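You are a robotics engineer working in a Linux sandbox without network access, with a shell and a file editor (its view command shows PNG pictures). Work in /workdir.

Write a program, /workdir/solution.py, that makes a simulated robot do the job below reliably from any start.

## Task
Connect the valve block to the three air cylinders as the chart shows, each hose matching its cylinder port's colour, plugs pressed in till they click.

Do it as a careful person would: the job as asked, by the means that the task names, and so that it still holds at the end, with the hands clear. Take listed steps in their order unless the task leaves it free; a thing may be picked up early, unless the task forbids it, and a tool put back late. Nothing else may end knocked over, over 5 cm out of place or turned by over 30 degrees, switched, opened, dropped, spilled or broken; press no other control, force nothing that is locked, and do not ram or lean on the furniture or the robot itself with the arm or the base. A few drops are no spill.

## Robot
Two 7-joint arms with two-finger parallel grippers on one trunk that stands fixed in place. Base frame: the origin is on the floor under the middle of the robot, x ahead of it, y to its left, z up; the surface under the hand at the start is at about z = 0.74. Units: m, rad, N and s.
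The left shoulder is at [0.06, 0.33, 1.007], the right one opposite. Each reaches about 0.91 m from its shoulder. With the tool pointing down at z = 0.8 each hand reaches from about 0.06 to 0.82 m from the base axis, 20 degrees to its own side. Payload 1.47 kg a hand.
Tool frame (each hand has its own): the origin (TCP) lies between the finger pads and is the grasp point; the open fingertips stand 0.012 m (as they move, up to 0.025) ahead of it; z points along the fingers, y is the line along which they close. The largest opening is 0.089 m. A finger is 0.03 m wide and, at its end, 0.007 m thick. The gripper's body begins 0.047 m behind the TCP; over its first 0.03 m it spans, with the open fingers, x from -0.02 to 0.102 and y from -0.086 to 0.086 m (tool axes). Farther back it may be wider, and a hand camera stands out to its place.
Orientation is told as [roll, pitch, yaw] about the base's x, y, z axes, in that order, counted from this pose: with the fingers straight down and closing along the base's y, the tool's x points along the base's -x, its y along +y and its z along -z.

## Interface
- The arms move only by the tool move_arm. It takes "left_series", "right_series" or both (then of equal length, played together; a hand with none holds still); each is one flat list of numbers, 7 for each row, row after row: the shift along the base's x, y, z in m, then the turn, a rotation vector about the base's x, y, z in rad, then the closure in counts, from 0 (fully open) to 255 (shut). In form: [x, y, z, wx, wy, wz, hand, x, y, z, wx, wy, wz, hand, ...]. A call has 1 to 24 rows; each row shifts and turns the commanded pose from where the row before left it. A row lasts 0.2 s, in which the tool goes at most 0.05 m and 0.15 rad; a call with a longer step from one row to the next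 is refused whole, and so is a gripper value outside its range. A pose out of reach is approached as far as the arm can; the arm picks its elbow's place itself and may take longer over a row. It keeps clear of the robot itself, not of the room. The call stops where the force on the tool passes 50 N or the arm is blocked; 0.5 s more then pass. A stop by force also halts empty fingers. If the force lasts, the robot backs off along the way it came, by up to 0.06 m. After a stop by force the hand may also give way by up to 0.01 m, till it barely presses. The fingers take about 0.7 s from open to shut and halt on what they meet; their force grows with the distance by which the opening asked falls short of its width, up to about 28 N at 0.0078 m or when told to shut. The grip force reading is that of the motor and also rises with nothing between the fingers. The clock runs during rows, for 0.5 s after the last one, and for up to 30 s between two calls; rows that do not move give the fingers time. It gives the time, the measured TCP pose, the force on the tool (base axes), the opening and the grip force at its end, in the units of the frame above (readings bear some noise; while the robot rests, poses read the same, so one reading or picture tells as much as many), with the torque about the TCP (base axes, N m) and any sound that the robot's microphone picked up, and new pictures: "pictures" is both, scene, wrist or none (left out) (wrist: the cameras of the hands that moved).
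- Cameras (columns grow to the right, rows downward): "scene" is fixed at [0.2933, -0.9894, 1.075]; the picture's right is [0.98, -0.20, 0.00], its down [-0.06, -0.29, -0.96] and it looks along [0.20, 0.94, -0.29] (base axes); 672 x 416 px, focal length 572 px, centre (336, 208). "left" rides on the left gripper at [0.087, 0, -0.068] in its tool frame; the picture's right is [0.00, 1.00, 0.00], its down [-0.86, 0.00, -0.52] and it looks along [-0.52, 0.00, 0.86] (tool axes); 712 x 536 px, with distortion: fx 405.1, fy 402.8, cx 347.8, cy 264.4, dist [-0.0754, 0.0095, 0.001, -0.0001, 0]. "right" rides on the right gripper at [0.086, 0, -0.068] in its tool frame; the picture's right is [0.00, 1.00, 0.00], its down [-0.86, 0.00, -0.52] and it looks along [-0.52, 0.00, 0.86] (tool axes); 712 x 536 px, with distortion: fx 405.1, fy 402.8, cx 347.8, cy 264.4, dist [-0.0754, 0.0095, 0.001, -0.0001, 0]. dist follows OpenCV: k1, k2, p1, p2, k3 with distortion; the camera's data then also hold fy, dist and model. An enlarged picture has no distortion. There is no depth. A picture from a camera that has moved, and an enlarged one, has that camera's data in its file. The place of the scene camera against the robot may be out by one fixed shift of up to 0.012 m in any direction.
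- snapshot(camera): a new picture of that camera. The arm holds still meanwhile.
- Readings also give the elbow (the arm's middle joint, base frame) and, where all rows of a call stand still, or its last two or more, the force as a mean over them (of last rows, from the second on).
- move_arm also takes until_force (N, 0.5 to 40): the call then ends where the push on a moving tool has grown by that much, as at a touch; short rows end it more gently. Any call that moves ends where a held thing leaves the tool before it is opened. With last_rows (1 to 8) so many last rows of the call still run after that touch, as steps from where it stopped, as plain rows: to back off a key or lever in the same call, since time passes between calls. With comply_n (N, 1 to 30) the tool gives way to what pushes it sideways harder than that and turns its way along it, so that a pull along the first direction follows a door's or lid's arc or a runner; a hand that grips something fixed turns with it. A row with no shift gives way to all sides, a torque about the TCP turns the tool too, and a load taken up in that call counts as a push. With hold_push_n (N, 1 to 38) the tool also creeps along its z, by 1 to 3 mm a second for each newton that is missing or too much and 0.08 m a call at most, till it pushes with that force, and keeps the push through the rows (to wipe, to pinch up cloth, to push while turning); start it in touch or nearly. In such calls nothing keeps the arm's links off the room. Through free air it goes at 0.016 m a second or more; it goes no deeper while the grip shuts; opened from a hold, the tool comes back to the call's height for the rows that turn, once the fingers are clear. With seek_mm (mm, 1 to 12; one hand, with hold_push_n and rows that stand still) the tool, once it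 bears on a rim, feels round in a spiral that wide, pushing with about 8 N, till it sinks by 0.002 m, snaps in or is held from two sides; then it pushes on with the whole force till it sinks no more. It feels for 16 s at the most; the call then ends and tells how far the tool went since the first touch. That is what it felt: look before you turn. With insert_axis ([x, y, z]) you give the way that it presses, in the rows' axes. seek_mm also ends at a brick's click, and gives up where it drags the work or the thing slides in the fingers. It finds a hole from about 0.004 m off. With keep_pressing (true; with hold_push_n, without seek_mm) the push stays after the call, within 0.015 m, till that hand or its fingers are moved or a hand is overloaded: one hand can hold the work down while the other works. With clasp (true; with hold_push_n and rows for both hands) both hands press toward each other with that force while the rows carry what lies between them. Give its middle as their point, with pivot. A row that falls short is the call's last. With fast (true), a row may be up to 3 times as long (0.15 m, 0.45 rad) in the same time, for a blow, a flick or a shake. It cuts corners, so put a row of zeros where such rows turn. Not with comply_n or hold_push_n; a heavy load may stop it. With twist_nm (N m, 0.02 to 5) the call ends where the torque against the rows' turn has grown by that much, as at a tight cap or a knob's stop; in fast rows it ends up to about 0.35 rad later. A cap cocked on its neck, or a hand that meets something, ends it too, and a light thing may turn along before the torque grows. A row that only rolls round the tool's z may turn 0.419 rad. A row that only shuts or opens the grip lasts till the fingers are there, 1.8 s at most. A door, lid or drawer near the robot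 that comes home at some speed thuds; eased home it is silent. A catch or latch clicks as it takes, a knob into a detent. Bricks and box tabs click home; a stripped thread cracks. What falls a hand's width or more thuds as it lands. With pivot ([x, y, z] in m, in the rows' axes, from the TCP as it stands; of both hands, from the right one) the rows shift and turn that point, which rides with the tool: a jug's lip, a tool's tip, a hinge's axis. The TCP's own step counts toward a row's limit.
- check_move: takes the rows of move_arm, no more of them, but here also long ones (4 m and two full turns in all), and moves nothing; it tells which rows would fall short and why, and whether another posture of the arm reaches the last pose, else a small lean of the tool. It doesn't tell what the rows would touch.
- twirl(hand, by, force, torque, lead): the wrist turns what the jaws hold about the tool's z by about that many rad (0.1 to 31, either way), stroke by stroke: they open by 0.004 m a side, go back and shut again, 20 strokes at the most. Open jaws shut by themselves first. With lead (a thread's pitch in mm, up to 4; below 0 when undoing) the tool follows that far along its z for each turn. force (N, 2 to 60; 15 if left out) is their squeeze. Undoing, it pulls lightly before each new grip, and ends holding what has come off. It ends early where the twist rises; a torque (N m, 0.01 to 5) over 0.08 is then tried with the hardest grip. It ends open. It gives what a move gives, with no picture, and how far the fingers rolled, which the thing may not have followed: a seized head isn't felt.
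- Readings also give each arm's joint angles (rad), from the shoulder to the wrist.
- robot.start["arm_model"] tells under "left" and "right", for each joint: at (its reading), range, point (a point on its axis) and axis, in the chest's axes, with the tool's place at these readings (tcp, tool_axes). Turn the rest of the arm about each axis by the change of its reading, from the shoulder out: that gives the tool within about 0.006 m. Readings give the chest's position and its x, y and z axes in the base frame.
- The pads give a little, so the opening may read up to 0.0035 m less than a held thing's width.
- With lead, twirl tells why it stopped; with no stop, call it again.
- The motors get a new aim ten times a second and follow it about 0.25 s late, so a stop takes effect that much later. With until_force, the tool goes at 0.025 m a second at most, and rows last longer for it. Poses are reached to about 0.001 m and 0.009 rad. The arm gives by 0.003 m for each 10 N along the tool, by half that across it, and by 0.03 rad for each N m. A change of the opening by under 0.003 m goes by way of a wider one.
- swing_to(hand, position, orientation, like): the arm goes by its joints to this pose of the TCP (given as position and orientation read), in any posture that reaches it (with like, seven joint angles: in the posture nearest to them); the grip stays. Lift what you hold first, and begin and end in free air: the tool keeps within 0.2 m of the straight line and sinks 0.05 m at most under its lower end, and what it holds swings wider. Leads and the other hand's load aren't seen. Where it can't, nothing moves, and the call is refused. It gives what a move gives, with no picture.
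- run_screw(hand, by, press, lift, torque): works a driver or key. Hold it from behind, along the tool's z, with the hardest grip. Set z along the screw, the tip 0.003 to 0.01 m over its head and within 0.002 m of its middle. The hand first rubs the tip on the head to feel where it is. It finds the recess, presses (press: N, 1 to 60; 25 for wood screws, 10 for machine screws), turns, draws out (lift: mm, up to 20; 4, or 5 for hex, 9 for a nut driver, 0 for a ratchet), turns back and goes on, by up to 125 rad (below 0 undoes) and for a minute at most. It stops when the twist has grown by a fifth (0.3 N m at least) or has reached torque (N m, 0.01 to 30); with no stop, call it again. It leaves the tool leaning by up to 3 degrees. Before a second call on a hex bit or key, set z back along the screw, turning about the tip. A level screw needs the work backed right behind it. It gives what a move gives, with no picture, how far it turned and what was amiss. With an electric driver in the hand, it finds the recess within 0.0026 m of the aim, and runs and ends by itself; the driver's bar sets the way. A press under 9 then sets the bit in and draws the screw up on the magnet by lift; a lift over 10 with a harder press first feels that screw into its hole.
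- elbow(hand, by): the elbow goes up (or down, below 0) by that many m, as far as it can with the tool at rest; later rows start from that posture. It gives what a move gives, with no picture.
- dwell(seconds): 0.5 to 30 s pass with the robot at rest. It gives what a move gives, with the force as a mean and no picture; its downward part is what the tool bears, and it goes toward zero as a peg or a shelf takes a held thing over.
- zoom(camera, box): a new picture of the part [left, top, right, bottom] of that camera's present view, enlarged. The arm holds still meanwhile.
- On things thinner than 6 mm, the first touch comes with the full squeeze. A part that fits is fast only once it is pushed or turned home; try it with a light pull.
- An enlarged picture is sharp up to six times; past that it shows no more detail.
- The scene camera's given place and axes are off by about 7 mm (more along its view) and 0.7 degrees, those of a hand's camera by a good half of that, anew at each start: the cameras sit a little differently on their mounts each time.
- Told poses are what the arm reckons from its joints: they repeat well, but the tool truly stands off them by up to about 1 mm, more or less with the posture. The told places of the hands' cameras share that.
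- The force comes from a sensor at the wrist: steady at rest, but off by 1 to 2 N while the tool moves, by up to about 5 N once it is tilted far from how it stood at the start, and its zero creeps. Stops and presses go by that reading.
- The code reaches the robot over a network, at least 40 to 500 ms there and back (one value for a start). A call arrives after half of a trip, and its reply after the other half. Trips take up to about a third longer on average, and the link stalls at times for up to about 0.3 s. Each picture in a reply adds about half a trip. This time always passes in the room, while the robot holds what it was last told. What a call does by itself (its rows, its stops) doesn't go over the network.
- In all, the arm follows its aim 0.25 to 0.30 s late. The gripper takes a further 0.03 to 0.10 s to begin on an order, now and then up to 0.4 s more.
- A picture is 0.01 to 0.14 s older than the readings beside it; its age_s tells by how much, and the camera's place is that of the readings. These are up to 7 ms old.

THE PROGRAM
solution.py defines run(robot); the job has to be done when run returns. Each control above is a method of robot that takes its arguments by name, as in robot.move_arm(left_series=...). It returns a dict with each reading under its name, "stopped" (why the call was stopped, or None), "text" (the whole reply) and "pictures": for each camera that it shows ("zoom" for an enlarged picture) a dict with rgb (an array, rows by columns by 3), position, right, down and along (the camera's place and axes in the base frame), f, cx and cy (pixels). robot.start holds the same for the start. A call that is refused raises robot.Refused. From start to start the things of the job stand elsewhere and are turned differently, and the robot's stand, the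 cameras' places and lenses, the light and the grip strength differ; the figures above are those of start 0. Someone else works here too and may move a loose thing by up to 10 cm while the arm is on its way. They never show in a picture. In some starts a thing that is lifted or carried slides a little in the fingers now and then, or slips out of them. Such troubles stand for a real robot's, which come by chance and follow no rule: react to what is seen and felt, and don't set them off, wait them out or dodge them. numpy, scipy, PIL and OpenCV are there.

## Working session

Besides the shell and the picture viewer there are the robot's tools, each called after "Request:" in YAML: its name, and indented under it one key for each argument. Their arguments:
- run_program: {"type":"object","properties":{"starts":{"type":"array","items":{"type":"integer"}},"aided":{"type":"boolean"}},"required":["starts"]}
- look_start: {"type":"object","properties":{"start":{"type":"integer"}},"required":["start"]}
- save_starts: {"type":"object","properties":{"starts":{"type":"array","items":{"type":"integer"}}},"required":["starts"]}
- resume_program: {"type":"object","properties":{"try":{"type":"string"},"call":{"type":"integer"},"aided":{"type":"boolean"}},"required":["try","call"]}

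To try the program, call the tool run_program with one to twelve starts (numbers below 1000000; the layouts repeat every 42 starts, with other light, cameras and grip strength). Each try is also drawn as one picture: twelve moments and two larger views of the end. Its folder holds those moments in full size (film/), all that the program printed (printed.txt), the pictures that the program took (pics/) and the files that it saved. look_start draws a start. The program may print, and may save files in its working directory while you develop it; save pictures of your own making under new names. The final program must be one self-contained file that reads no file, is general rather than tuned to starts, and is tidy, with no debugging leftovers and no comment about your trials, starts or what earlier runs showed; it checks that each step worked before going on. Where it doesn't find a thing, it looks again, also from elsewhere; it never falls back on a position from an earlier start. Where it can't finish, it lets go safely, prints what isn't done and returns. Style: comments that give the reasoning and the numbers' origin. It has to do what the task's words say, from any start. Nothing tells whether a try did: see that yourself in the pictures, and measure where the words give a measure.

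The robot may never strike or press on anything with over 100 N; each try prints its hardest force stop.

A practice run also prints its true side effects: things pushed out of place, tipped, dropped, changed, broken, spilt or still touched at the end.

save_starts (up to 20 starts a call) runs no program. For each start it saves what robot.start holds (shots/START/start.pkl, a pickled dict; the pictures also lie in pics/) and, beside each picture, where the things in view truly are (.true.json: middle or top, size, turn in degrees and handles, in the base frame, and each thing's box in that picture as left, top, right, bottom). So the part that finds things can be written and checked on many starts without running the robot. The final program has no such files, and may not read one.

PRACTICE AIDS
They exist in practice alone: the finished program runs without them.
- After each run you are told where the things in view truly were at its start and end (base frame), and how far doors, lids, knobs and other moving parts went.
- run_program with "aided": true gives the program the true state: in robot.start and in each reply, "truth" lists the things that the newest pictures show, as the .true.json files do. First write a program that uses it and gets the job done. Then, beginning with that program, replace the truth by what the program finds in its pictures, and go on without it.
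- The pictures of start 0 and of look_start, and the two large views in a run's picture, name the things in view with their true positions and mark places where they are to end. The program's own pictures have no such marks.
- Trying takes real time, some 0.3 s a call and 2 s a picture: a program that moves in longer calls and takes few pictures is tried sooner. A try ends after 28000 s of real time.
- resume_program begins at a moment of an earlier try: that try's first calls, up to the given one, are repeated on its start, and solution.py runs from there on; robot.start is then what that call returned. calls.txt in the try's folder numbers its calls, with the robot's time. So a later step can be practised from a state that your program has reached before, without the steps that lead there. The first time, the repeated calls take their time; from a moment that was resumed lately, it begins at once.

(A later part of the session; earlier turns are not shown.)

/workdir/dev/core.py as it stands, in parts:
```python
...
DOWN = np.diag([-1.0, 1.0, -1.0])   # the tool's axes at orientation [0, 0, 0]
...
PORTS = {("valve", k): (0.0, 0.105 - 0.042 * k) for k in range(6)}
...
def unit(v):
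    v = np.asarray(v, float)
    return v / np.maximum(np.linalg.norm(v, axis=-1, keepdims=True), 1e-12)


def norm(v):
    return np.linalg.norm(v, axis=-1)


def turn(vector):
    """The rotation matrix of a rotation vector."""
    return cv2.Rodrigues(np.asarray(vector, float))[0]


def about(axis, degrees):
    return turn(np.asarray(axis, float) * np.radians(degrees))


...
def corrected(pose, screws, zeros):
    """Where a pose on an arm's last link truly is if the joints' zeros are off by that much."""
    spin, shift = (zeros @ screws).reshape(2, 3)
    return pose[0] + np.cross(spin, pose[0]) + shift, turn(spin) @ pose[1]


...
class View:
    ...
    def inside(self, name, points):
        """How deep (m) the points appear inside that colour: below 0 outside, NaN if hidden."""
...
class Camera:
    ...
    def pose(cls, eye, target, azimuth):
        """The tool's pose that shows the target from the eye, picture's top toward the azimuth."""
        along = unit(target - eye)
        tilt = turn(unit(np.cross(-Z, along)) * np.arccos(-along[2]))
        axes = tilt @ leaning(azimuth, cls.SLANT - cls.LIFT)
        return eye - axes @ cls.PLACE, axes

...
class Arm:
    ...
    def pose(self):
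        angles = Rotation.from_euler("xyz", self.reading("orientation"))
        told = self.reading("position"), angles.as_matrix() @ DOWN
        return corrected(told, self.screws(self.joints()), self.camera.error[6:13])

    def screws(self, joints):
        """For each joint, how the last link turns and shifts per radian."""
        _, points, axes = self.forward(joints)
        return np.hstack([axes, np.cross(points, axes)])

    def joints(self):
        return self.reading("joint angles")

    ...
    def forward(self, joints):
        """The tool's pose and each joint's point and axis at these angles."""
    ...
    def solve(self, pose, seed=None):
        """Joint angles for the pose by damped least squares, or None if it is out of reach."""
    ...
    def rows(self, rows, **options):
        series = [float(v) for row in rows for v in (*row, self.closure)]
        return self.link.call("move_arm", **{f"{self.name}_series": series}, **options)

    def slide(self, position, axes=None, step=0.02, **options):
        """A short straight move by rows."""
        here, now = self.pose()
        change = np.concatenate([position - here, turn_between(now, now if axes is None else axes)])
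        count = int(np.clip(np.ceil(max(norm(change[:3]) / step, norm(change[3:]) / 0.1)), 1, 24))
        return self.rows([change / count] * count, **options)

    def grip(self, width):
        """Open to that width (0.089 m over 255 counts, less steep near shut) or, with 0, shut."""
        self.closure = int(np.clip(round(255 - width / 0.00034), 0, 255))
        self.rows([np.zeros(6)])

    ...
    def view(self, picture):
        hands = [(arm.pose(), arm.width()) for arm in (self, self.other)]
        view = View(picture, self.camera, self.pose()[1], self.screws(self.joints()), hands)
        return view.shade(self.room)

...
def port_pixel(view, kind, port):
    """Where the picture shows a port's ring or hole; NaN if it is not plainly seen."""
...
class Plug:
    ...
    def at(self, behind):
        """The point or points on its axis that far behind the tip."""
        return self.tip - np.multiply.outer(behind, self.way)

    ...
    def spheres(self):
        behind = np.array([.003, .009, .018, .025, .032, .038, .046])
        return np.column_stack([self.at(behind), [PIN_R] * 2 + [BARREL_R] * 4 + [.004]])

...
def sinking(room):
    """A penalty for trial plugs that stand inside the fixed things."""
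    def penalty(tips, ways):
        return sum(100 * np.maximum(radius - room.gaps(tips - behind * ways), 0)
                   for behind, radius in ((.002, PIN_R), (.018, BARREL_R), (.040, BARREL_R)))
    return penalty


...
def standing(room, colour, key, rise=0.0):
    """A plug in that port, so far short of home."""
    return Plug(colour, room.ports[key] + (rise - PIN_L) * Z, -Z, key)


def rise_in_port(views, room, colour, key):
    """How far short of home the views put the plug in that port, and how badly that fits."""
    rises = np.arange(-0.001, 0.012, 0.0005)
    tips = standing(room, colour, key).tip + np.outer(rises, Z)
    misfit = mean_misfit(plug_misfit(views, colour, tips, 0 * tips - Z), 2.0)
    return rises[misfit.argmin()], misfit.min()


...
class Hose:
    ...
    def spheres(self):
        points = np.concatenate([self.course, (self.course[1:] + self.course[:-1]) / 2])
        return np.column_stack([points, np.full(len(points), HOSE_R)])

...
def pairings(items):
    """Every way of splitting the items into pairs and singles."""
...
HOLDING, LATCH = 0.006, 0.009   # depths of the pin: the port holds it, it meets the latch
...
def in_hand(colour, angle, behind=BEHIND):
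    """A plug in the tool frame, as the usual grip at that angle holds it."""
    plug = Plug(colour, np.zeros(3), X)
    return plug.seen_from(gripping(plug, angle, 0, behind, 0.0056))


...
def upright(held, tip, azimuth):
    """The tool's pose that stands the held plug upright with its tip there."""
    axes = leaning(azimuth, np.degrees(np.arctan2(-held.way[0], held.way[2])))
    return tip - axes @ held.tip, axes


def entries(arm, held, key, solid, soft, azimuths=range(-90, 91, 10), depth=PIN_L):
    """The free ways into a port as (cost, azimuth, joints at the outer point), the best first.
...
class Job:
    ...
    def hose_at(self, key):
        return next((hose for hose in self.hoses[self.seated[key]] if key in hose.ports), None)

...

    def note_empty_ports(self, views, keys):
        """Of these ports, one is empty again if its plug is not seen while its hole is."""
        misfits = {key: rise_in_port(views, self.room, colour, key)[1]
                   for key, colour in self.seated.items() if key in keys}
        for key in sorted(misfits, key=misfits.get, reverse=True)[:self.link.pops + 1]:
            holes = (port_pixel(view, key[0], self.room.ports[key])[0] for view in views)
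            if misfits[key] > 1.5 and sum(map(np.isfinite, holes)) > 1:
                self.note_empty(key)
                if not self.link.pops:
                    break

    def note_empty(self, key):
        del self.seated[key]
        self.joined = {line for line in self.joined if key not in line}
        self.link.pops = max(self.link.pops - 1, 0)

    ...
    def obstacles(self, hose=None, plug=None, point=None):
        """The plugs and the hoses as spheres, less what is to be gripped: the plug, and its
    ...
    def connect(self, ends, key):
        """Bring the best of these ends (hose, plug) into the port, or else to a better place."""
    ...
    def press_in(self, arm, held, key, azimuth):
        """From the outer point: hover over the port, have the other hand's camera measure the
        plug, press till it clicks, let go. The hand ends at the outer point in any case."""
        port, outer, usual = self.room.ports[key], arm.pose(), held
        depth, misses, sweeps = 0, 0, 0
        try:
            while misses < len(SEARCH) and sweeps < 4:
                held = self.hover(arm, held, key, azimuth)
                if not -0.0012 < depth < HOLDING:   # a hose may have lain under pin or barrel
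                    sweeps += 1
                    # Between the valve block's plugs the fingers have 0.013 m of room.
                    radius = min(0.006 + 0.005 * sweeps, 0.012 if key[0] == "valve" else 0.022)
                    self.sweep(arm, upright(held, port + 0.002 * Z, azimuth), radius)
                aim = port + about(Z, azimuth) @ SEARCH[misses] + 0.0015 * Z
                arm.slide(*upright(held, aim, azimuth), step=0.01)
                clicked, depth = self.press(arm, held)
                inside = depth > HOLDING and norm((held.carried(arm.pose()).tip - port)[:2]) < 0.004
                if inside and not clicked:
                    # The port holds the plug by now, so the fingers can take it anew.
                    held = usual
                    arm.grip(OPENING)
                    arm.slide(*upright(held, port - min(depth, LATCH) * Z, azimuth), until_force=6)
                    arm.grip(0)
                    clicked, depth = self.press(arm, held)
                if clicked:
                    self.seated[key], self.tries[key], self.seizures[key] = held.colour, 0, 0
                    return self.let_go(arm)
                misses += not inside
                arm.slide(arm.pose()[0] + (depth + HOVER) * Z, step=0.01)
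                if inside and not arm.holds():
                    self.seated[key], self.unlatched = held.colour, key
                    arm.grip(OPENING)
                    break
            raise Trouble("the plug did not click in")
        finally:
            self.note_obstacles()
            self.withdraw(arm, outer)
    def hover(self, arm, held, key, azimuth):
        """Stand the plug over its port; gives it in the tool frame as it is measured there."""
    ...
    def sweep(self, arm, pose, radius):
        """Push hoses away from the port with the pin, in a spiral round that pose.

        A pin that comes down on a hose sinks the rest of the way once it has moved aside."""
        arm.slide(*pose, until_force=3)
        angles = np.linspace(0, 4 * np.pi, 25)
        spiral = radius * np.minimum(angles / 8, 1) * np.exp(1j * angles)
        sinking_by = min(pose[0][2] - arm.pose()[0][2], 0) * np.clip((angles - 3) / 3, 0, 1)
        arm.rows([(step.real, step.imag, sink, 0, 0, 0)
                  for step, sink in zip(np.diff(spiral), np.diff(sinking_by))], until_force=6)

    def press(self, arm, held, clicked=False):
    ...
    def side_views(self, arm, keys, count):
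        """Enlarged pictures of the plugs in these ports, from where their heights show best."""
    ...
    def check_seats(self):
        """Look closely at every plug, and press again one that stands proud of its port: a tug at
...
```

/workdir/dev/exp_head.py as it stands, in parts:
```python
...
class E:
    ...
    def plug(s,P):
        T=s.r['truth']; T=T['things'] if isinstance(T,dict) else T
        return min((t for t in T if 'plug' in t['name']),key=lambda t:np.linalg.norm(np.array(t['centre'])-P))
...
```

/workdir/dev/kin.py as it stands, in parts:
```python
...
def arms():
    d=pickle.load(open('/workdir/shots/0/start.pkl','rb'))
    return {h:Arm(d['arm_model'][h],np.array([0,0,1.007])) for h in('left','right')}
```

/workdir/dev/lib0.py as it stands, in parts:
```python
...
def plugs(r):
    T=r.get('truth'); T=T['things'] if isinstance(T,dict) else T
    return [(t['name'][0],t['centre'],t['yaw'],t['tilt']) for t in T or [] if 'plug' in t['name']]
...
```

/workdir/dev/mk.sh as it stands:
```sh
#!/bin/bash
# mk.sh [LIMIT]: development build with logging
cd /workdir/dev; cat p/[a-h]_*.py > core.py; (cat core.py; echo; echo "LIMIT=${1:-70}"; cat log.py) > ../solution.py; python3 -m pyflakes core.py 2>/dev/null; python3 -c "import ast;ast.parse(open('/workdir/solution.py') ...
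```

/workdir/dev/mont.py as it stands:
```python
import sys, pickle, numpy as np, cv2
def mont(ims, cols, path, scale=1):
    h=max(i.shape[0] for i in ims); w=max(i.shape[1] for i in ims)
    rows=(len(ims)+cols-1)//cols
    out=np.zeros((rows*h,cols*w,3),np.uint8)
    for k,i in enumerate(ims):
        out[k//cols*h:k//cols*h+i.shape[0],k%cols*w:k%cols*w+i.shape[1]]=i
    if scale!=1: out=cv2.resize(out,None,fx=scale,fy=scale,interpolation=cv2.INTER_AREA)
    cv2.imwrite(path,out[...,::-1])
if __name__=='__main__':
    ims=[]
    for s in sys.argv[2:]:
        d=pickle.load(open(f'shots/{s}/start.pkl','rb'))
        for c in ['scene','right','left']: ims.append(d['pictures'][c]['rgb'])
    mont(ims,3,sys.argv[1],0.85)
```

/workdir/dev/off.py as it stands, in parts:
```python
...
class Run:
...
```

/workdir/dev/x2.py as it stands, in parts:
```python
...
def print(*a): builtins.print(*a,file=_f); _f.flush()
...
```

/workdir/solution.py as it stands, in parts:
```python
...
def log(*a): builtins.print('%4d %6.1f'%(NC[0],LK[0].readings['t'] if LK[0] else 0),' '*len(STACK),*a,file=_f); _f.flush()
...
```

```bash
cd /workdir/dev; python3 - <<'E'
def sub(f,a,b):
    s=open(f).read(); assert s.count(a)==1,(f,a,s.count(a)); open(f,'w').write(s.replace(a,b))
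J='p/h_job.py'
s=open(J).read(); a=s.index("    def note_empty_ports("); b=s.index("    def note_empty(self")
s=s[:a]+'''    def note_empty_ports(self, views, keys):
        """Of these ports, one is empty again if its plug is not seen while its hole is.

        No more are taken to be so than pops were heard, or else one."""
        empty = []
        for key in self.seated.keys() & keys:
            misfit = rise_in_port(views, self.room, self.seated[key], key)[1]
            holes = (port_pixel(view, key[0], self.room.ports[key])[0] for view in views)
            if misfit > 1.5 and sum(map(np.isfinite, holes)) > 1:
                empty.append((misfit, key))
        for _, key in sorted(empty, reverse=True)[:max(self.link.pops, 1)]:
            self.note_empty(key)

'''+s[b:]
open(J,'w').write(s)
sub(J,"        depth, misses, sweeps = 0, 0, 0\n","        hindered, misses, sweeps = False, 0, 0\n")
sub(J,"                if not -0.0012 < depth < HOLDING:   # a hose may have lain under pin or barrel\n","                if hindered:\n")
sub(J,'''                    self.sweep(arm, upright(held, port + 0.002 * Z, azimuth), radius)
''','''                    if not self.sweep(arm, upright(held, port + 0.002 * Z, azimuth), radius):
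                        held = self.hover(arm, held, key, azimuth)      # the plug may have slid
''')
sub(J,'''                misses += not inside
''','''                # A hose may lie under pin or barrel; one that is pressed flat is 0.0015 m thick.
                hindered = inside or not -0.0012 < depth < HOLDING
                misses += not inside
''')
sub(J,'''        A pin that comes down on a hose sinks the rest of the way once it has moved aside."""''','''        A pin that comes down on a hose sinks the rest of the way once it has moved aside.
        Gives whether it got round without meeting anything hard."""''')
sub(J,'''        sinking_by = min(pose[0][2] - arm.pose()[0][2], 0) * np.clip((angles - 3) / 3, 0, 1)
        arm.rows([(step.real, step.imag, sink, 0, 0, 0)
                  for step, sink in zip(np.diff(spiral), np.diff(sinking_by))], until_force=6)
''','''        heights = min(pose[0][2] - arm.pose()[0][2], 0) * np.clip((angles - 3) / 3, 0, 1)
        steps = np.diff([spiral.real, spiral.imag, heights]).T
        return not arm.rows([(*step, 0, 0, 0) for step in steps], until_force=6)["stopped"]
''')
E
./mk.sh 100; cp core.py core_before_wrap.py; awk 'length>100 {print FILENAME":"FNR":"$0}' p/[a-h]_*.py
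```

```text
2200 core.py
p/c_room.py:118:            solids += [box_planes(low - 0.001, high + 0.001, *pose) for low, high in hand_boxes(width)]
p/c_room.py:138:        return 200 * np.maximum(near, 0).max(1) + 150 * np.maximum(within, 0).max(1) * any(self.posts.flat)
p/d_arm.py:30:    # Where a hose can hang, in the tool frame: the fingers, the block on the hand's back, the camera.
p/d_arm.py:136:        legs = [np.linspace(a, b, 2 + int(np.abs(b - a).max() / 0.05)) for a, b in zip(path, path[1:])]
p/d_arm.py:163:            solved = (self.solve((corner, turn(tilt * outward) @ axes), seed) for tilt in (0, .4, .8))
p/d_arm.py:289:                    path.append(self.solve((ports + distance * way - turned @ hook, turned), path[-1]))
p/e_survey.py:171:                      -cell * room.axes[:, 1], -cell * room.axes[:, 0], (105, 60)) for view in views]
p/f_plugs.py:43:BARREL_SIDE = [(14.3, 5.2, -4.4), (41.7, 5.2, 4.4)] + [(behind, 7, 0) for behind in range(16, 41, 6)]
p/f_plugs.py:172:        peaks = np.argwhere((thickness >= cv2.dilate(thickness, np.ones((5, 5)))) & (thickness > 3.2))
p/f_plugs.py:188:        plug = fit_plug(views, Plug(colour, spots[0] + Plug.MIDDLE * Z, Z), sinking(room), 0.002, 50, 7)
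p/f_plugs.py:335:            cost, course = apart, np.concatenate([ends[0][1][:Trail.HALF], ends[1][1][:Trail.HALF][::-1]])
p/f_plugs.py:338:    totals = sorted(((sum(parts[pair][0] for pair in pairing) + 15 * max(len(pairing) - 3, 0), pairing)
p/f_plugs.py:342:                  min((total - least for total, pairing in totals if pair not in pairing), default=99))
p/g_plan.py:17:SEARCH = np.array([(0, 0, 0), (0, 2, 0), (0, -2, 0), (2, 0, 0), (-2, 0, 0), (0, 4, 0), (0, -4, 0)]) / 1000
p/g_plan.py:78:            cost += angles[angle] + abs(axes[2, 1]) + 1.5 * creeping((position, axes), arm.room.hoses)
p/g_plan.py:124:        brushed = sum((hand_gaps(pose, OPENING, soft[:, :3]).min(1) < 0.008).sum() for pose in poses)
p/g_plan.py:158:            way, cost = about(Z, twist) @ unit(out), ((norm(out) - 0.27) / 0.05) ** 2 + abs(twist) / 60
p/g_plan.py:165:        places.append((cost + 80 * (0.06 - free) + 200 * (0.035 - clear) + 40 * max(stretch, 0), plug))
p/h_job.py:31:        for (eye, target), arm, azimuth in itertools.product(sights, self.arms.values(), (0, 25, -25)):
p/h_job.py:51:                                     for y in (0.05, 0.2, -0.1) for x in (0.52, 0.42)], find_fixture)
p/h_job.py:103:        views = arm.tour(arm.viewpoints(np.concatenate([self.field(arm.side)] + known), 6, (.38, .52)))
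p/h_job.py:114:            unclear = [hose for hose in hoses if len(hose.plugs) < 2 or (hose.ports and hose.margin < 8)]
p/h_job.py:147:        return [standing(self.room, colour, key) for key in self.seated if self.seated[key] == colour]
p/h_job.py:168:        points = np.concatenate([np.zeros((0, 3))] + [hose.course[::2] for hose in self.all_hoses()])
p/h_job.py:179:            if sum(norm(plug.tip - old.tip) < 0.006 for plug in (first, second) for old in hose.plugs) == 2:
p/h_job.py:195:                soft.append(spheres[norm(spheres[:, :3] - point) > 0.04] if other is hose else spheres)
p/h_job.py:242:            return self.connect([(hose, next(plug for plug in hose.plugs if not plug.port))], second)
p/h_job.py:283:                found = grips(arm, plug, angles, BEHIND, BITES, *self.obstacles(hose, plug, plug.at(.04)))
p/h_job.py:341:            cost += 400 * np.maximum(0.03 - norm(tip[:, None] - self.room.posts).min(1, initial=9), 0)
p/h_job.py:456:        5 N if the hand yields sideways, the latch takes about 12 N, and 15 N bring the plug home."""
p/h_job.py:499:                           + (norm(tips - guess.tip) / 0.01) ** 2 + (norm(ways - guess.way) / 0.2) ** 2)
p/h_job.py:509:            elif Camera.shows(watcher.pose(), pin).all() and norm(watcher.pose()[0] - pin[0]) < 0.42:
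p/h_job.py:513:                    plug = fit_plug([view.overlook(OPPOSITE[held.colour])], guess, penalty, 0.004, 0.2, 20)
p/h_job.py:515:                    if plug.misfit < 1.4 and (view.inside("brass", plug.at(np.array([.002, .005]))) > 0.001).all():
p/h_job.py:518:                blockers = np.vstack([blockers, (*pin[1] + 0.1 * unit(view.position - pin[1]), 0.025)])
p/h_job.py:537:                found = grips(arm, piece, {90: 0, 70: 1, 110: 1}, 0, bites, *self.obstacles(hose, taken, course[index]))
p/h_job.py:538:                extra = 10 * abs(index * STEP - distance) + (taken is None) + arm.chance.uniform(0, 0.5)
p/h_job.py:539:                options += [(cost + extra, arm, index, pose, joints) for cost, pose, joints in found[:1]]
p/h_job.py:657:            views += self.side_views(arm, sorted(keys, key=lambda key: -arm.side * PORTS[key][1])[:7], 3)
p/h_job.py:661:                views += self.side_views(self.arms["blue" if PORTS[key][1] >= 0 else "red"], [key], 2)
p/h_job.py:679:        """Let go of whatever is held, low over the table beside the fixture, and raise the hands."""
p/h_job.py:684:                    arm.slide(self.room.place(min(x, 0.05), 0.22 * arm.side, max(z, 0.86)), until_force=4)
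p/h_job.py:695:    return f"valve port {index + 1}" if kind == "valve" else f"{kind} port {index + 1} from the left"
```

```bash
cd /workdir/dev; python3 - <<'E'
def brk(line, at, paren=None):
    if paren:   # wrap the expression after `paren` in brackets
        i=line.index(paren)+len(paren); end=':' if line.endswith(':') else ''
        line=line[:i]+'('+line[i:len(line)-len(end)]+')'+end
    i=line.index(at); head=line[:i].rstrip(); stack=[]
    for k,c in enumerate(head):
        if c in '([{': stack.append(k)
        elif c in ')]}': stack.pop()
    ind=stack[-1]+1
    if line.lstrip().startswith(('if ','elif ','for ')) and ind<=len(line)-len(line.lstrip())+4: ind+=4
    return head+'\n'+' '*ind+line[i:]
T={'c_room':{118:('for low, high',),138:('+ 150','return ')},
'd_arm':{136:('for a, b',),163:('for tilt',)},
'f_plugs':{43:('+ [(behind','= '),172:('& (thickness > 3',),188:('sinking(room)',),335:('ends[1][1]',)},
'g_plan':{78:('+ 1.5','cost += '),124:('for pose in',)},
'h_job':{31:('(0, 25',),103:('6, (.38',),114:('if len(hose.plugs)',),147:('for key in',),168:('+ [hose',),179:('for plug in',),283:('*self.obstacles',),509:('and norm','elif '),513:('guess, penalty',),515:('and (view','if '),537:('*self.obstacles',),538:('+ arm.chance','extra = '),539:('for cost',),684:('until_force',),695:('else f','return ')}}
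for f,d in T.items():
    p=f'p/{f}.py'; L=open(p).read().split('\n')
    for n,a in d.items(): L[n-1]=brk(L[n-1],*a)
    open(p,'w').write('\n'.join(L))
def sub(f,a,b):
    f=f'p/{f}.py'; s=open(f).read(); assert s.count(a)==1,(f,a,s.count(a)); open(f,'w').write(s.replace(a,b))
sub('d_arm',"# Where a hose can hang, in the tool frame: the fingers, the block on the hand's back, the camera.","# Where a hose can hang, in the tool frame: fingers, block on the hand's back, camera.")
sub('d_arm',"                    path.append(self.solve((ports + distance * way - turned @ hook, turned), path[-1]))","                    pose = ports + distance * way - turned @ hook, turned\n                    path.append(self.solve(pose, path[-1]))")
sub('e_survey',"(105, 60)) for view in views]","(105, 60))\n              for view in views]") 
sub('f_plugs','''    totals = sorted(((sum(parts[pair][0] for pair in pairing) + 15 * max(len(pairing) - 3, 0), pairing)
                     for pairing in pairings(list(range(len(plugs))))), key=lambda total: total[0])
''','''    totals = [(sum(parts[pair][0] for pair in pairing) + 15 * max(len(pairing) - 3, 0), pairing)
              for pairing in pairings(list(range(len(plugs))))]
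    totals.sort(key=lambda total: total[0])
''')
sub('f_plugs',"if pair not in pairing), default=99))","if pair not in pairing),\n                      default=99))")
sub('g_plan',"SEARCH = np.array([(0, 0, 0), (0, 2, 0), (0, -2, 0), (2, 0, 0), (-2, 0, 0), (0, 4, 0), (0, -4, 0)]) / 1000","SEARCH = np.array([(0, 0, 0), (0, 2, 0), (0, -2, 0), (2, 0, 0), (-2, 0, 0),\n                   (0, 4, 0), (0, -4, 0)]) / 1000")
sub('g_plan',"            way, cost = about(Z, twist) @ unit(out), ((norm(out) - 0.27) / 0.05) ** 2 + abs(twist) / 60","            way = about(Z, twist) @ unit(out)\n            cost = ((norm(out) - 0.27) / 0.05) ** 2 + abs(twist) / 60")
sub('g_plan',"        places.append((cost + 80 * (0.06 - free) + 200 * (0.035 - clear) + 40 * max(stretch, 0), plug))","        cost += 80 * (0.06 - free) + 200 * (0.035 - clear) + 40 * max(stretch, 0)\n        places.append((cost, plug))")
sub('h_job',"for x in (0.52, 0.42)], find_fixture)","for x in (0.52, 0.42)],\n                                    find_fixture)")
sub('h_job',"                soft.append(spheres[norm(spheres[:, :3] - point) > 0.04] if other is hose else spheres)","                if other is hose:\n                    spheres = spheres[norm(spheres[:, :3] - point) > 0.04]\n                soft.append(spheres)")
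sub('h_job',"            return self.connect([(hose, next(plug for plug in hose.plugs if not plug.port))], second)","            free = next(plug for plug in hose.plugs if not plug.port)\n            return self.connect([(hose, free)], second)")
sub('h_job',"            cost += 400 * np.maximum(0.03 - norm(tip[:, None] - self.room.posts).min(1, initial=9), 0)","            nearest = norm(tip[:, None] - self.room.posts).min(1, initial=9)\n            cost += 400 * np.maximum(0.03 - nearest, 0)")
sub('h_job',"the latch takes about 12 N, and 15 N bring the plug home.","the latch takes about 12 N, and 15 N bring it home.")
sub('h_job',"+ (norm(tips - guess.tip) / 0.01) ** 2 + (norm(ways","+ (norm(tips - guess.tip) / 0.01) ** 2\n                           + (norm(ways")
sub('h_job',"                blockers = np.vstack([blockers, (*pin[1] + 0.1 * unit(view.position - pin[1]), 0.025)])","                on_sight = pin[1] + 0.1 * unit(view.position - pin[1])\n                blockers = np.vstack([blockers, (*on_sight, 0.025)])")
sub('h_job',"            views += self.side_views(arm, sorted(keys, key=lambda key: -arm.side * PORTS[key][1])[:7], 3)","            nearest = sorted(keys, key=lambda key: -arm.side * PORTS[key][1])[:7]\n            views += self.side_views(arm, nearest, 3)")
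sub('h_job','''                views += self.side_views(self.arms["blue" if PORTS[key][1] >= 0 else "red"], [key], 2)''','''                arm = self.arms["blue" if PORTS[key][1] >= 0 else "red"]\n                views += self.side_views(arm, [key], 2)''')
sub('h_job',"low over the table beside the fixture, and raise the hands.","low over the table beside the fixture; raise the hands.")
E
./mk.sh 100; awk 'length>100 {print FILENAME":"FNR":"$0}' p/[a-h]_*.py; diff core_before_wrap.py core.py | grep '^>' | cut -c1-110; grep -n -B3 -A2 "(105, 60))" core.py; grep -n -i "start [0-9]\|trial\|earlier run\|debug\|TODO" core.py
```

```text
2241 core.py
p/h_job.py:531:                            and (view.inside("brass", plug.at(np.array([.002, .005]))) > 0.001).all()):
>             solids += [box_planes(low - 0.001, high + 0.001, *pose)
>                        for low, high in hand_boxes(width)]
>         return (200 * np.maximum(near, 0).max(1)
>                 + 150 * np.maximum(within, 0).max(1) * any(self.posts.flat))
>     # Where a hose can hang, in the tool frame: fingers, block on the hand's back, camera.
>         legs = [np.linspace(a, b, 2 + int(np.abs(b - a).max() / 0.05))
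>                 for a, b in zip(path, path[1:])]
>             solved = (self.solve((corner, turn(tilt * outward) @ axes), seed)
>                       for tilt in (0, .4, .8))
>                     pose = ports + distance * way - turned @ hook, turned
>                     path.append(self.solve(pose, path[-1]))
>                       -cell * room.axes[:, 1], -cell * room.axes[:, 0], (105, 60))
>               for view in views]
> BARREL_SIDE = ([(14.3, 5.2, -4.4), (41.7, 5.2, 4.4)]
>                + [(behind, 7, 0) for behind in range(16, 41, 6)])
>         peaks = np.argwhere((thickness >= cv2.dilate(thickness, np.ones((5, 5))))
>                             & (thickness > 3.2))
>         plug = fit_plug(views, Plug(colour, spots[0] + Plug.MIDDLE * Z, Z),
>                         sinking(room), 0.002, 50, 7)
>             cost, course = apart, np.concatenate([ends[0][1][:Trail.HALF],
>                                                   ends[1][1][:Trail.HALF][::-1]])
>     totals = [(sum(parts[pair][0] for pair in pairing) + 15 * max(len(pairing) - 3, 0), pairing)
>               for pairing in pairings(list(range(len(plugs))))]
>     totals.sort(key=lambda total: total[0])
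>                   min((total - least for total, pairing in totals if pair not in pairing),
>                       default=99))
> SEARCH = np.array([(0, 0, 0), (0, 2, 0), (0, -2, 0), (2, 0, 0), (-2, 0, 0),
>                    (0, 4, 0), (0, -4, 0)]) / 1000
>             cost += (angles[angle] + abs(axes[2, 1])
>                      + 1.5 * creeping((position, axes), arm.room.hoses))
>         brushed = sum((hand_gaps(pose, OPENING, soft[:, :3]).min(1) < 0.008).sum()
>                       for pose in poses)
>             way = about(Z, twist) @ unit(out)
>             cost = ((norm(out) - 0.27) / 0.05) ** 2 + abs(twist) / 60
>         cost += 80 * (0.06 - free) + 200 * (0.035 - clear) + 40 * max(stretch, 0)
>         places.append((cost, plug))
>         for (eye, target), arm, azimuth in itertools.product(sights, self.arms.values(),
>                                                              (0, 25, -25)):
>                                      for y in (0.05, 0.2, -0.1) for x in (0.52, 0.42)],
>                                     find_fixture)
>         views = arm.tour(arm.viewpoints(np.concatenate([self.field(arm.side)] + known),
>                                         6, (.38, .52)))
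>             unclear = [hose for hose in hoses
>                        if len(hose.plugs) < 2 or (hose.ports and hose.margin < 8)]
>         return [standing(self.room, colour, key)
>                 for key in self.seated if self.seated[key] == colour]
>         points = np.concatenate([np.zeros((0, 3))]
>                                 + [hose.course[::2] for hose in self.all_hoses()])
>             if sum(norm(plug.tip - old.tip) < 0.006
>                    for plug in (first, second) for old in hose.plugs) == 2:
>                 if other is hose:
>                     spheres = spheres[norm(spheres[:, :3] - point) > 0.04]
>                 soft.append(spheres)
>             free = next(plug for plug in hose.plugs if not plug.port)
>             return self.connect([(hose, free)], second)
>                 found = grips(arm, plug, angles, BEHIND, BITES,
>                               *self.obstacles(hose, plug, plug.at(.04)))
>             nearest = norm(tip[:, None] - self.room.posts).min(1, initial=9)
>             cost += 400 * np.maximum(0.03 - nearest, 0)
>         5 N if the hand yields sideways, the latch takes about 12 N, and 15 N bring it home."""
>                            + (norm(tips - guess.tip) / 0.01) ** 2
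>                            + (norm(ways - guess.way) / 0.2) ** 2)
>             elif (Camera.shows(watcher.pose(), pin).all()
>                   and norm(watcher.pose()[0] - pin[0]) < 0.42):
>                     plug = fit_plug([view.overlook(OPPOSITE[held.colour])],
>                                     guess, penalty, 0.004, 0.2, 20)
>                     if (plug.misfit < 1.4
>                             and (view.inside("brass", plug.at(np.array([.002, .005]))) > 0.001).all()):
>                 on_sight = pin[1] + 0.1 * unit(view.position - pin[1])
>                 blockers = np.vstack([blockers, (*on_sight, 0.025)])
>                 found = grips(arm, piece, {90: 0, 70: 1, 110: 1}, 0, bites,
>                               *self.obstacles(hose, taken, course[index]))
>                 extra = (10 * abs(index * STEP - distance) + (taken is None)
>                          + arm.chance.uniform(0, 0.5))
>                 options += [(cost + extra, arm, index, pose, joints)
>                             for cost, pose, joints in found[:1]]
>             nearest = sorted(keys, key=lambda key: -arm.side * PORTS[key][1])[:7]
>             views += self.side_views(arm, nearest, 3)
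>                 arm = self.arms["blue" if PORTS[key][1] >= 0 else "red"]
>                 views += self.side_views(arm, [key], 2)
>         """Let go of whatever is held, low over the table beside the fixture; raise the hands."""
>                     arm.slide(self.room.place(min(x, 0.05), 0.22 * arm.side, max(z, 0.86)),
>                               until_force=4)
>     return (f"valve port {index + 1}" if kind == "valve"
>             else f"{kind} port {index + 1} from the left")
948-        drawn = [word(self.view, self.point(self.DOTS["red", k][0] - 0.040, 0.264), along, -up,
949-                      (200, 58)) for k in range(3)]
950-        real = [[word(view, room.place(0.144, PORTS["red", k][1] + 0.021, PORT_Z),
951:                      -cell * room.axes[:, 1], -cell * room.axes[:, 0], (105, 60))
952-              for view in views]
953-                for k in range(3)]
1019:    """For many trial plugs, how badly each view's colours follow their outlines.
1050:    """The plug near the guess that suits the views best, by drawing ever closer trials."""
1052:    trials = np.append(guess.middle(), guess.way) + chance.normal(0, [spread] * 3 + [swing] * 3,
1055:        trials[:, 3:] = ways = unit(trials[:, 3:])
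1056:        tips = trials[:, :3] + Plug.MIDDLE * ways
1061:        # Differences among the best trials give steps that suit the shape of the valley.
1062:        elite = trials[best]
1066:        trials = np.vstack([elite, elite[first // 3] + steps])
1071:    """A penalty for trial plugs that stand inside the fixed things."""
```

```bash
cd /workdir/dev; python3 - <<'E'
def sub(f,a,b):
    f=f'p/{f}.py'; s=open(f).read(); assert s.count(a)==1,(f,a,s.count(a)); open(f,'w').write(s.replace(a,b))
sub('e_survey',"(105, 60))\n              for view in views]\n                for k in range(3)]","(105, 60))\n                 for view in views] for k in range(3)]")
sub('h_job','''                    if (plug.misfit < 1.4
                            and (view.inside("brass", plug.at(np.array([.002, .005]))) > 0.001).all()):
''','''                    brass = view.inside("brass", plug.at(np.array([.002, .005])))
                    if plug.misfit < 1.4 and (brass > 0.001).all():
''')
E
./mk.sh 100; cat > t54.py <<'E'
from off import *
import core
# --- control flow of press_in / step / pull_out on a kinematic mock
R=Run('038_start47'); j=R.at(943); a=R.arm['left']; link=R.link
j.wanted=[('red',('valve',1),('red',0)),('blue',('valve',2),('blue',2)),('red',('valve',5),('red',1)),('blue',('valve',0),('blue',1))]
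calls=[]; S=dict(grab=True,text='')
def setq(arm,q):
    p,ax=arm.forward(q)[0]; p,ax=corrected((p,ax),arm.screws(q),-arm.camera.error[6:13])
    link.readings.update({f'{arm.name}_joint angles':q,f'{arm.name}_position':p,f'{arm.name}_orientation':Rotation.from_matrix(ax@DOWN).as_euler('xyz')})
def move_arm(**k):
    n='left' if 'left_series' in k else 'right'; arm=R.arm[n]; rows=np.reshape(k[n+'_series'],(-1,7)); assert len(rows)<=24 and norm(rows[:,:3]).max()<=.05 and np.isfinite(rows).all()
    p,ax=arm.forward(arm.joints())[0]
    for r in rows: p=p+r[:3]; ax=turn(r[3:6])@ax
    q=arm.solve((p,ax),arm.joints()); 
    if q is not None: setq(arm,q)
    calls.append((len(rows),np.round(rows[:,:3].sum(0)*1e3)))
    return {'stopped':None,'text':S['text'],n+'_gripper_width':(0.014 if S['grab'] else 0.0) if rows[-1,6]==255 else .026}
def swing_to(hand,like,**k): setq(R.arm[hand],np.array(like)); return {'stopped':None,'text':''}
link.robot.move_arm=move_arm; link.robot.swing_to=swing_to
j.measure=lambda arm,held:held
key=('blue',1); held=in_hand('blue',62)
def script(seq):
    it=iter(seq)
    def press(arm,held):
        c,d,*lose=next(it); arm.slide(arm.pose()[0]-(d+.0015)*Z); print('  press',c,d)
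        if lose: S['grab']=False
        return c,d
    j.press=press
sw=j.sweep
def sweep(arm,pose,r): print('  sweep',r); x=sw(arm,pose,r); print('   ',calls[-1]); return x
j.sweep=sweep
for seq in ([(0,-.002),(0,.001),(0,.01),(0,.01),(1,.014)],[(0,.01)]*10,[(0,.001)]*7,[(0,.01),(0,.01,1)]):
    j.seated.pop(key,None); S['grab']=True
    _,az,q=entries(a,held,key,*j.obstacles())[0]; setq(a,q); a.grip(0); script(seq)
    try: j.press_in(a,held,key,az); print('in',key in j.seated)
    except Trouble as e: print(e,j.unlatched,key in j.seated,a.closure)
h=j.hose_at(('valve',0)); h.plugs=[h.plugs[0],standing(j.room,'blue',key)]; 
if 'ports' in vars(h): h.ports=[p.port for p in h.plugs]
j.look=lambda c:(print('look',c),j.views.__setitem__(c,[]))[0]
S['grab']=True; script([(1,.014)])
for k in range(2): print('step',j.step(),j.unlatched,key in j.seated)
S['text']='t: 1\nheard: pop, thud\nx'; a.grip(0); print('pops',link.pops)
# --- empties and final check on logged views
R=Run('038_start63'); j=R.at(801); V=[R.view(m['n']) for m in R.M if 802<=m['n']<=831 and m['tag']=='look']; n0=set(j.seated)
j.note_empty_ports(V,[None]); print('no pop',n0-set(j.seated))
for key in j.seated: 
    m=rise_in_port(V,j.room,j.seated[key],key)[1]
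    if m>1.35: print(key,round(m,2),sum(np.isfinite(port_pixel(v,key[0],j.room.ports[key])[0]) for v in V),len(V))
R=Run('038_start72'); j=R.at(798); V=[R.view(m['n']) for m in R.M if 798<m['n']<=822 and m['tag']=='side_views']; j.side_views=lambda *a:V[:4]; j.wanted=[]
print(j.check_seats(),j.proud,len(j.seated))
E
python3 t54.py
```

```text
2240 core.py
  press 0 -0.002
  sweep 0.011
    (24, array([11., -0., -0.]))
  press 0 0.001
  press 0 0.01
  press 0 0.01
  sweep 0.016
    (24, array([16., -0., -0.]))
  press 1 0.014
in True
  press 0 0.01
  press 0 0.01
  sweep 0.011
    (24, array([11., -0., -0.]))
  press 0 0.01
  press 0 0.01
  sweep 0.016
    (24, array([16., -0., -0.]))
  press 0 0.01
  press 0 0.01
  sweep 0.020999999999999998
    (24, array([21., -0., -0.]))
  press 0 0.01
  press 0 0.01
  sweep 0.022
    (24, array([22., -0., -0.]))
  press 0 0.01
  press 0 0.01
the plug did not click in None False 255
  press 0 0.001
  press 0 0.001
  press 0 0.001
  press 0 0.001
  press 0 0.001
  press 0 0.001
  press 0 0.001
the plug did not click in None False 255
  press 0 0.01
  press 0 0.01
the plug did not click in ('blue', 1) True 179
look blue
step None ('blue', 1) True
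  press 1 0.014
step None None True
pops 1
no pop set()
('blue', 2) 1.41 2 12
True {} 12
```

```bash
cd /workdir/dev; cp -r p p_v039; cp core.py ../solution.py; cp core.py final_v039.py; python3 -m pyflakes ../solution.py; grep -c "open(\|log(" ../solution.py; grep -n "open(\|[^.]log(" ../solution.py; awk 'length>100' ../solution.py | wc -l
```

```text
2
0
python3.13: No module named pyflakes
```

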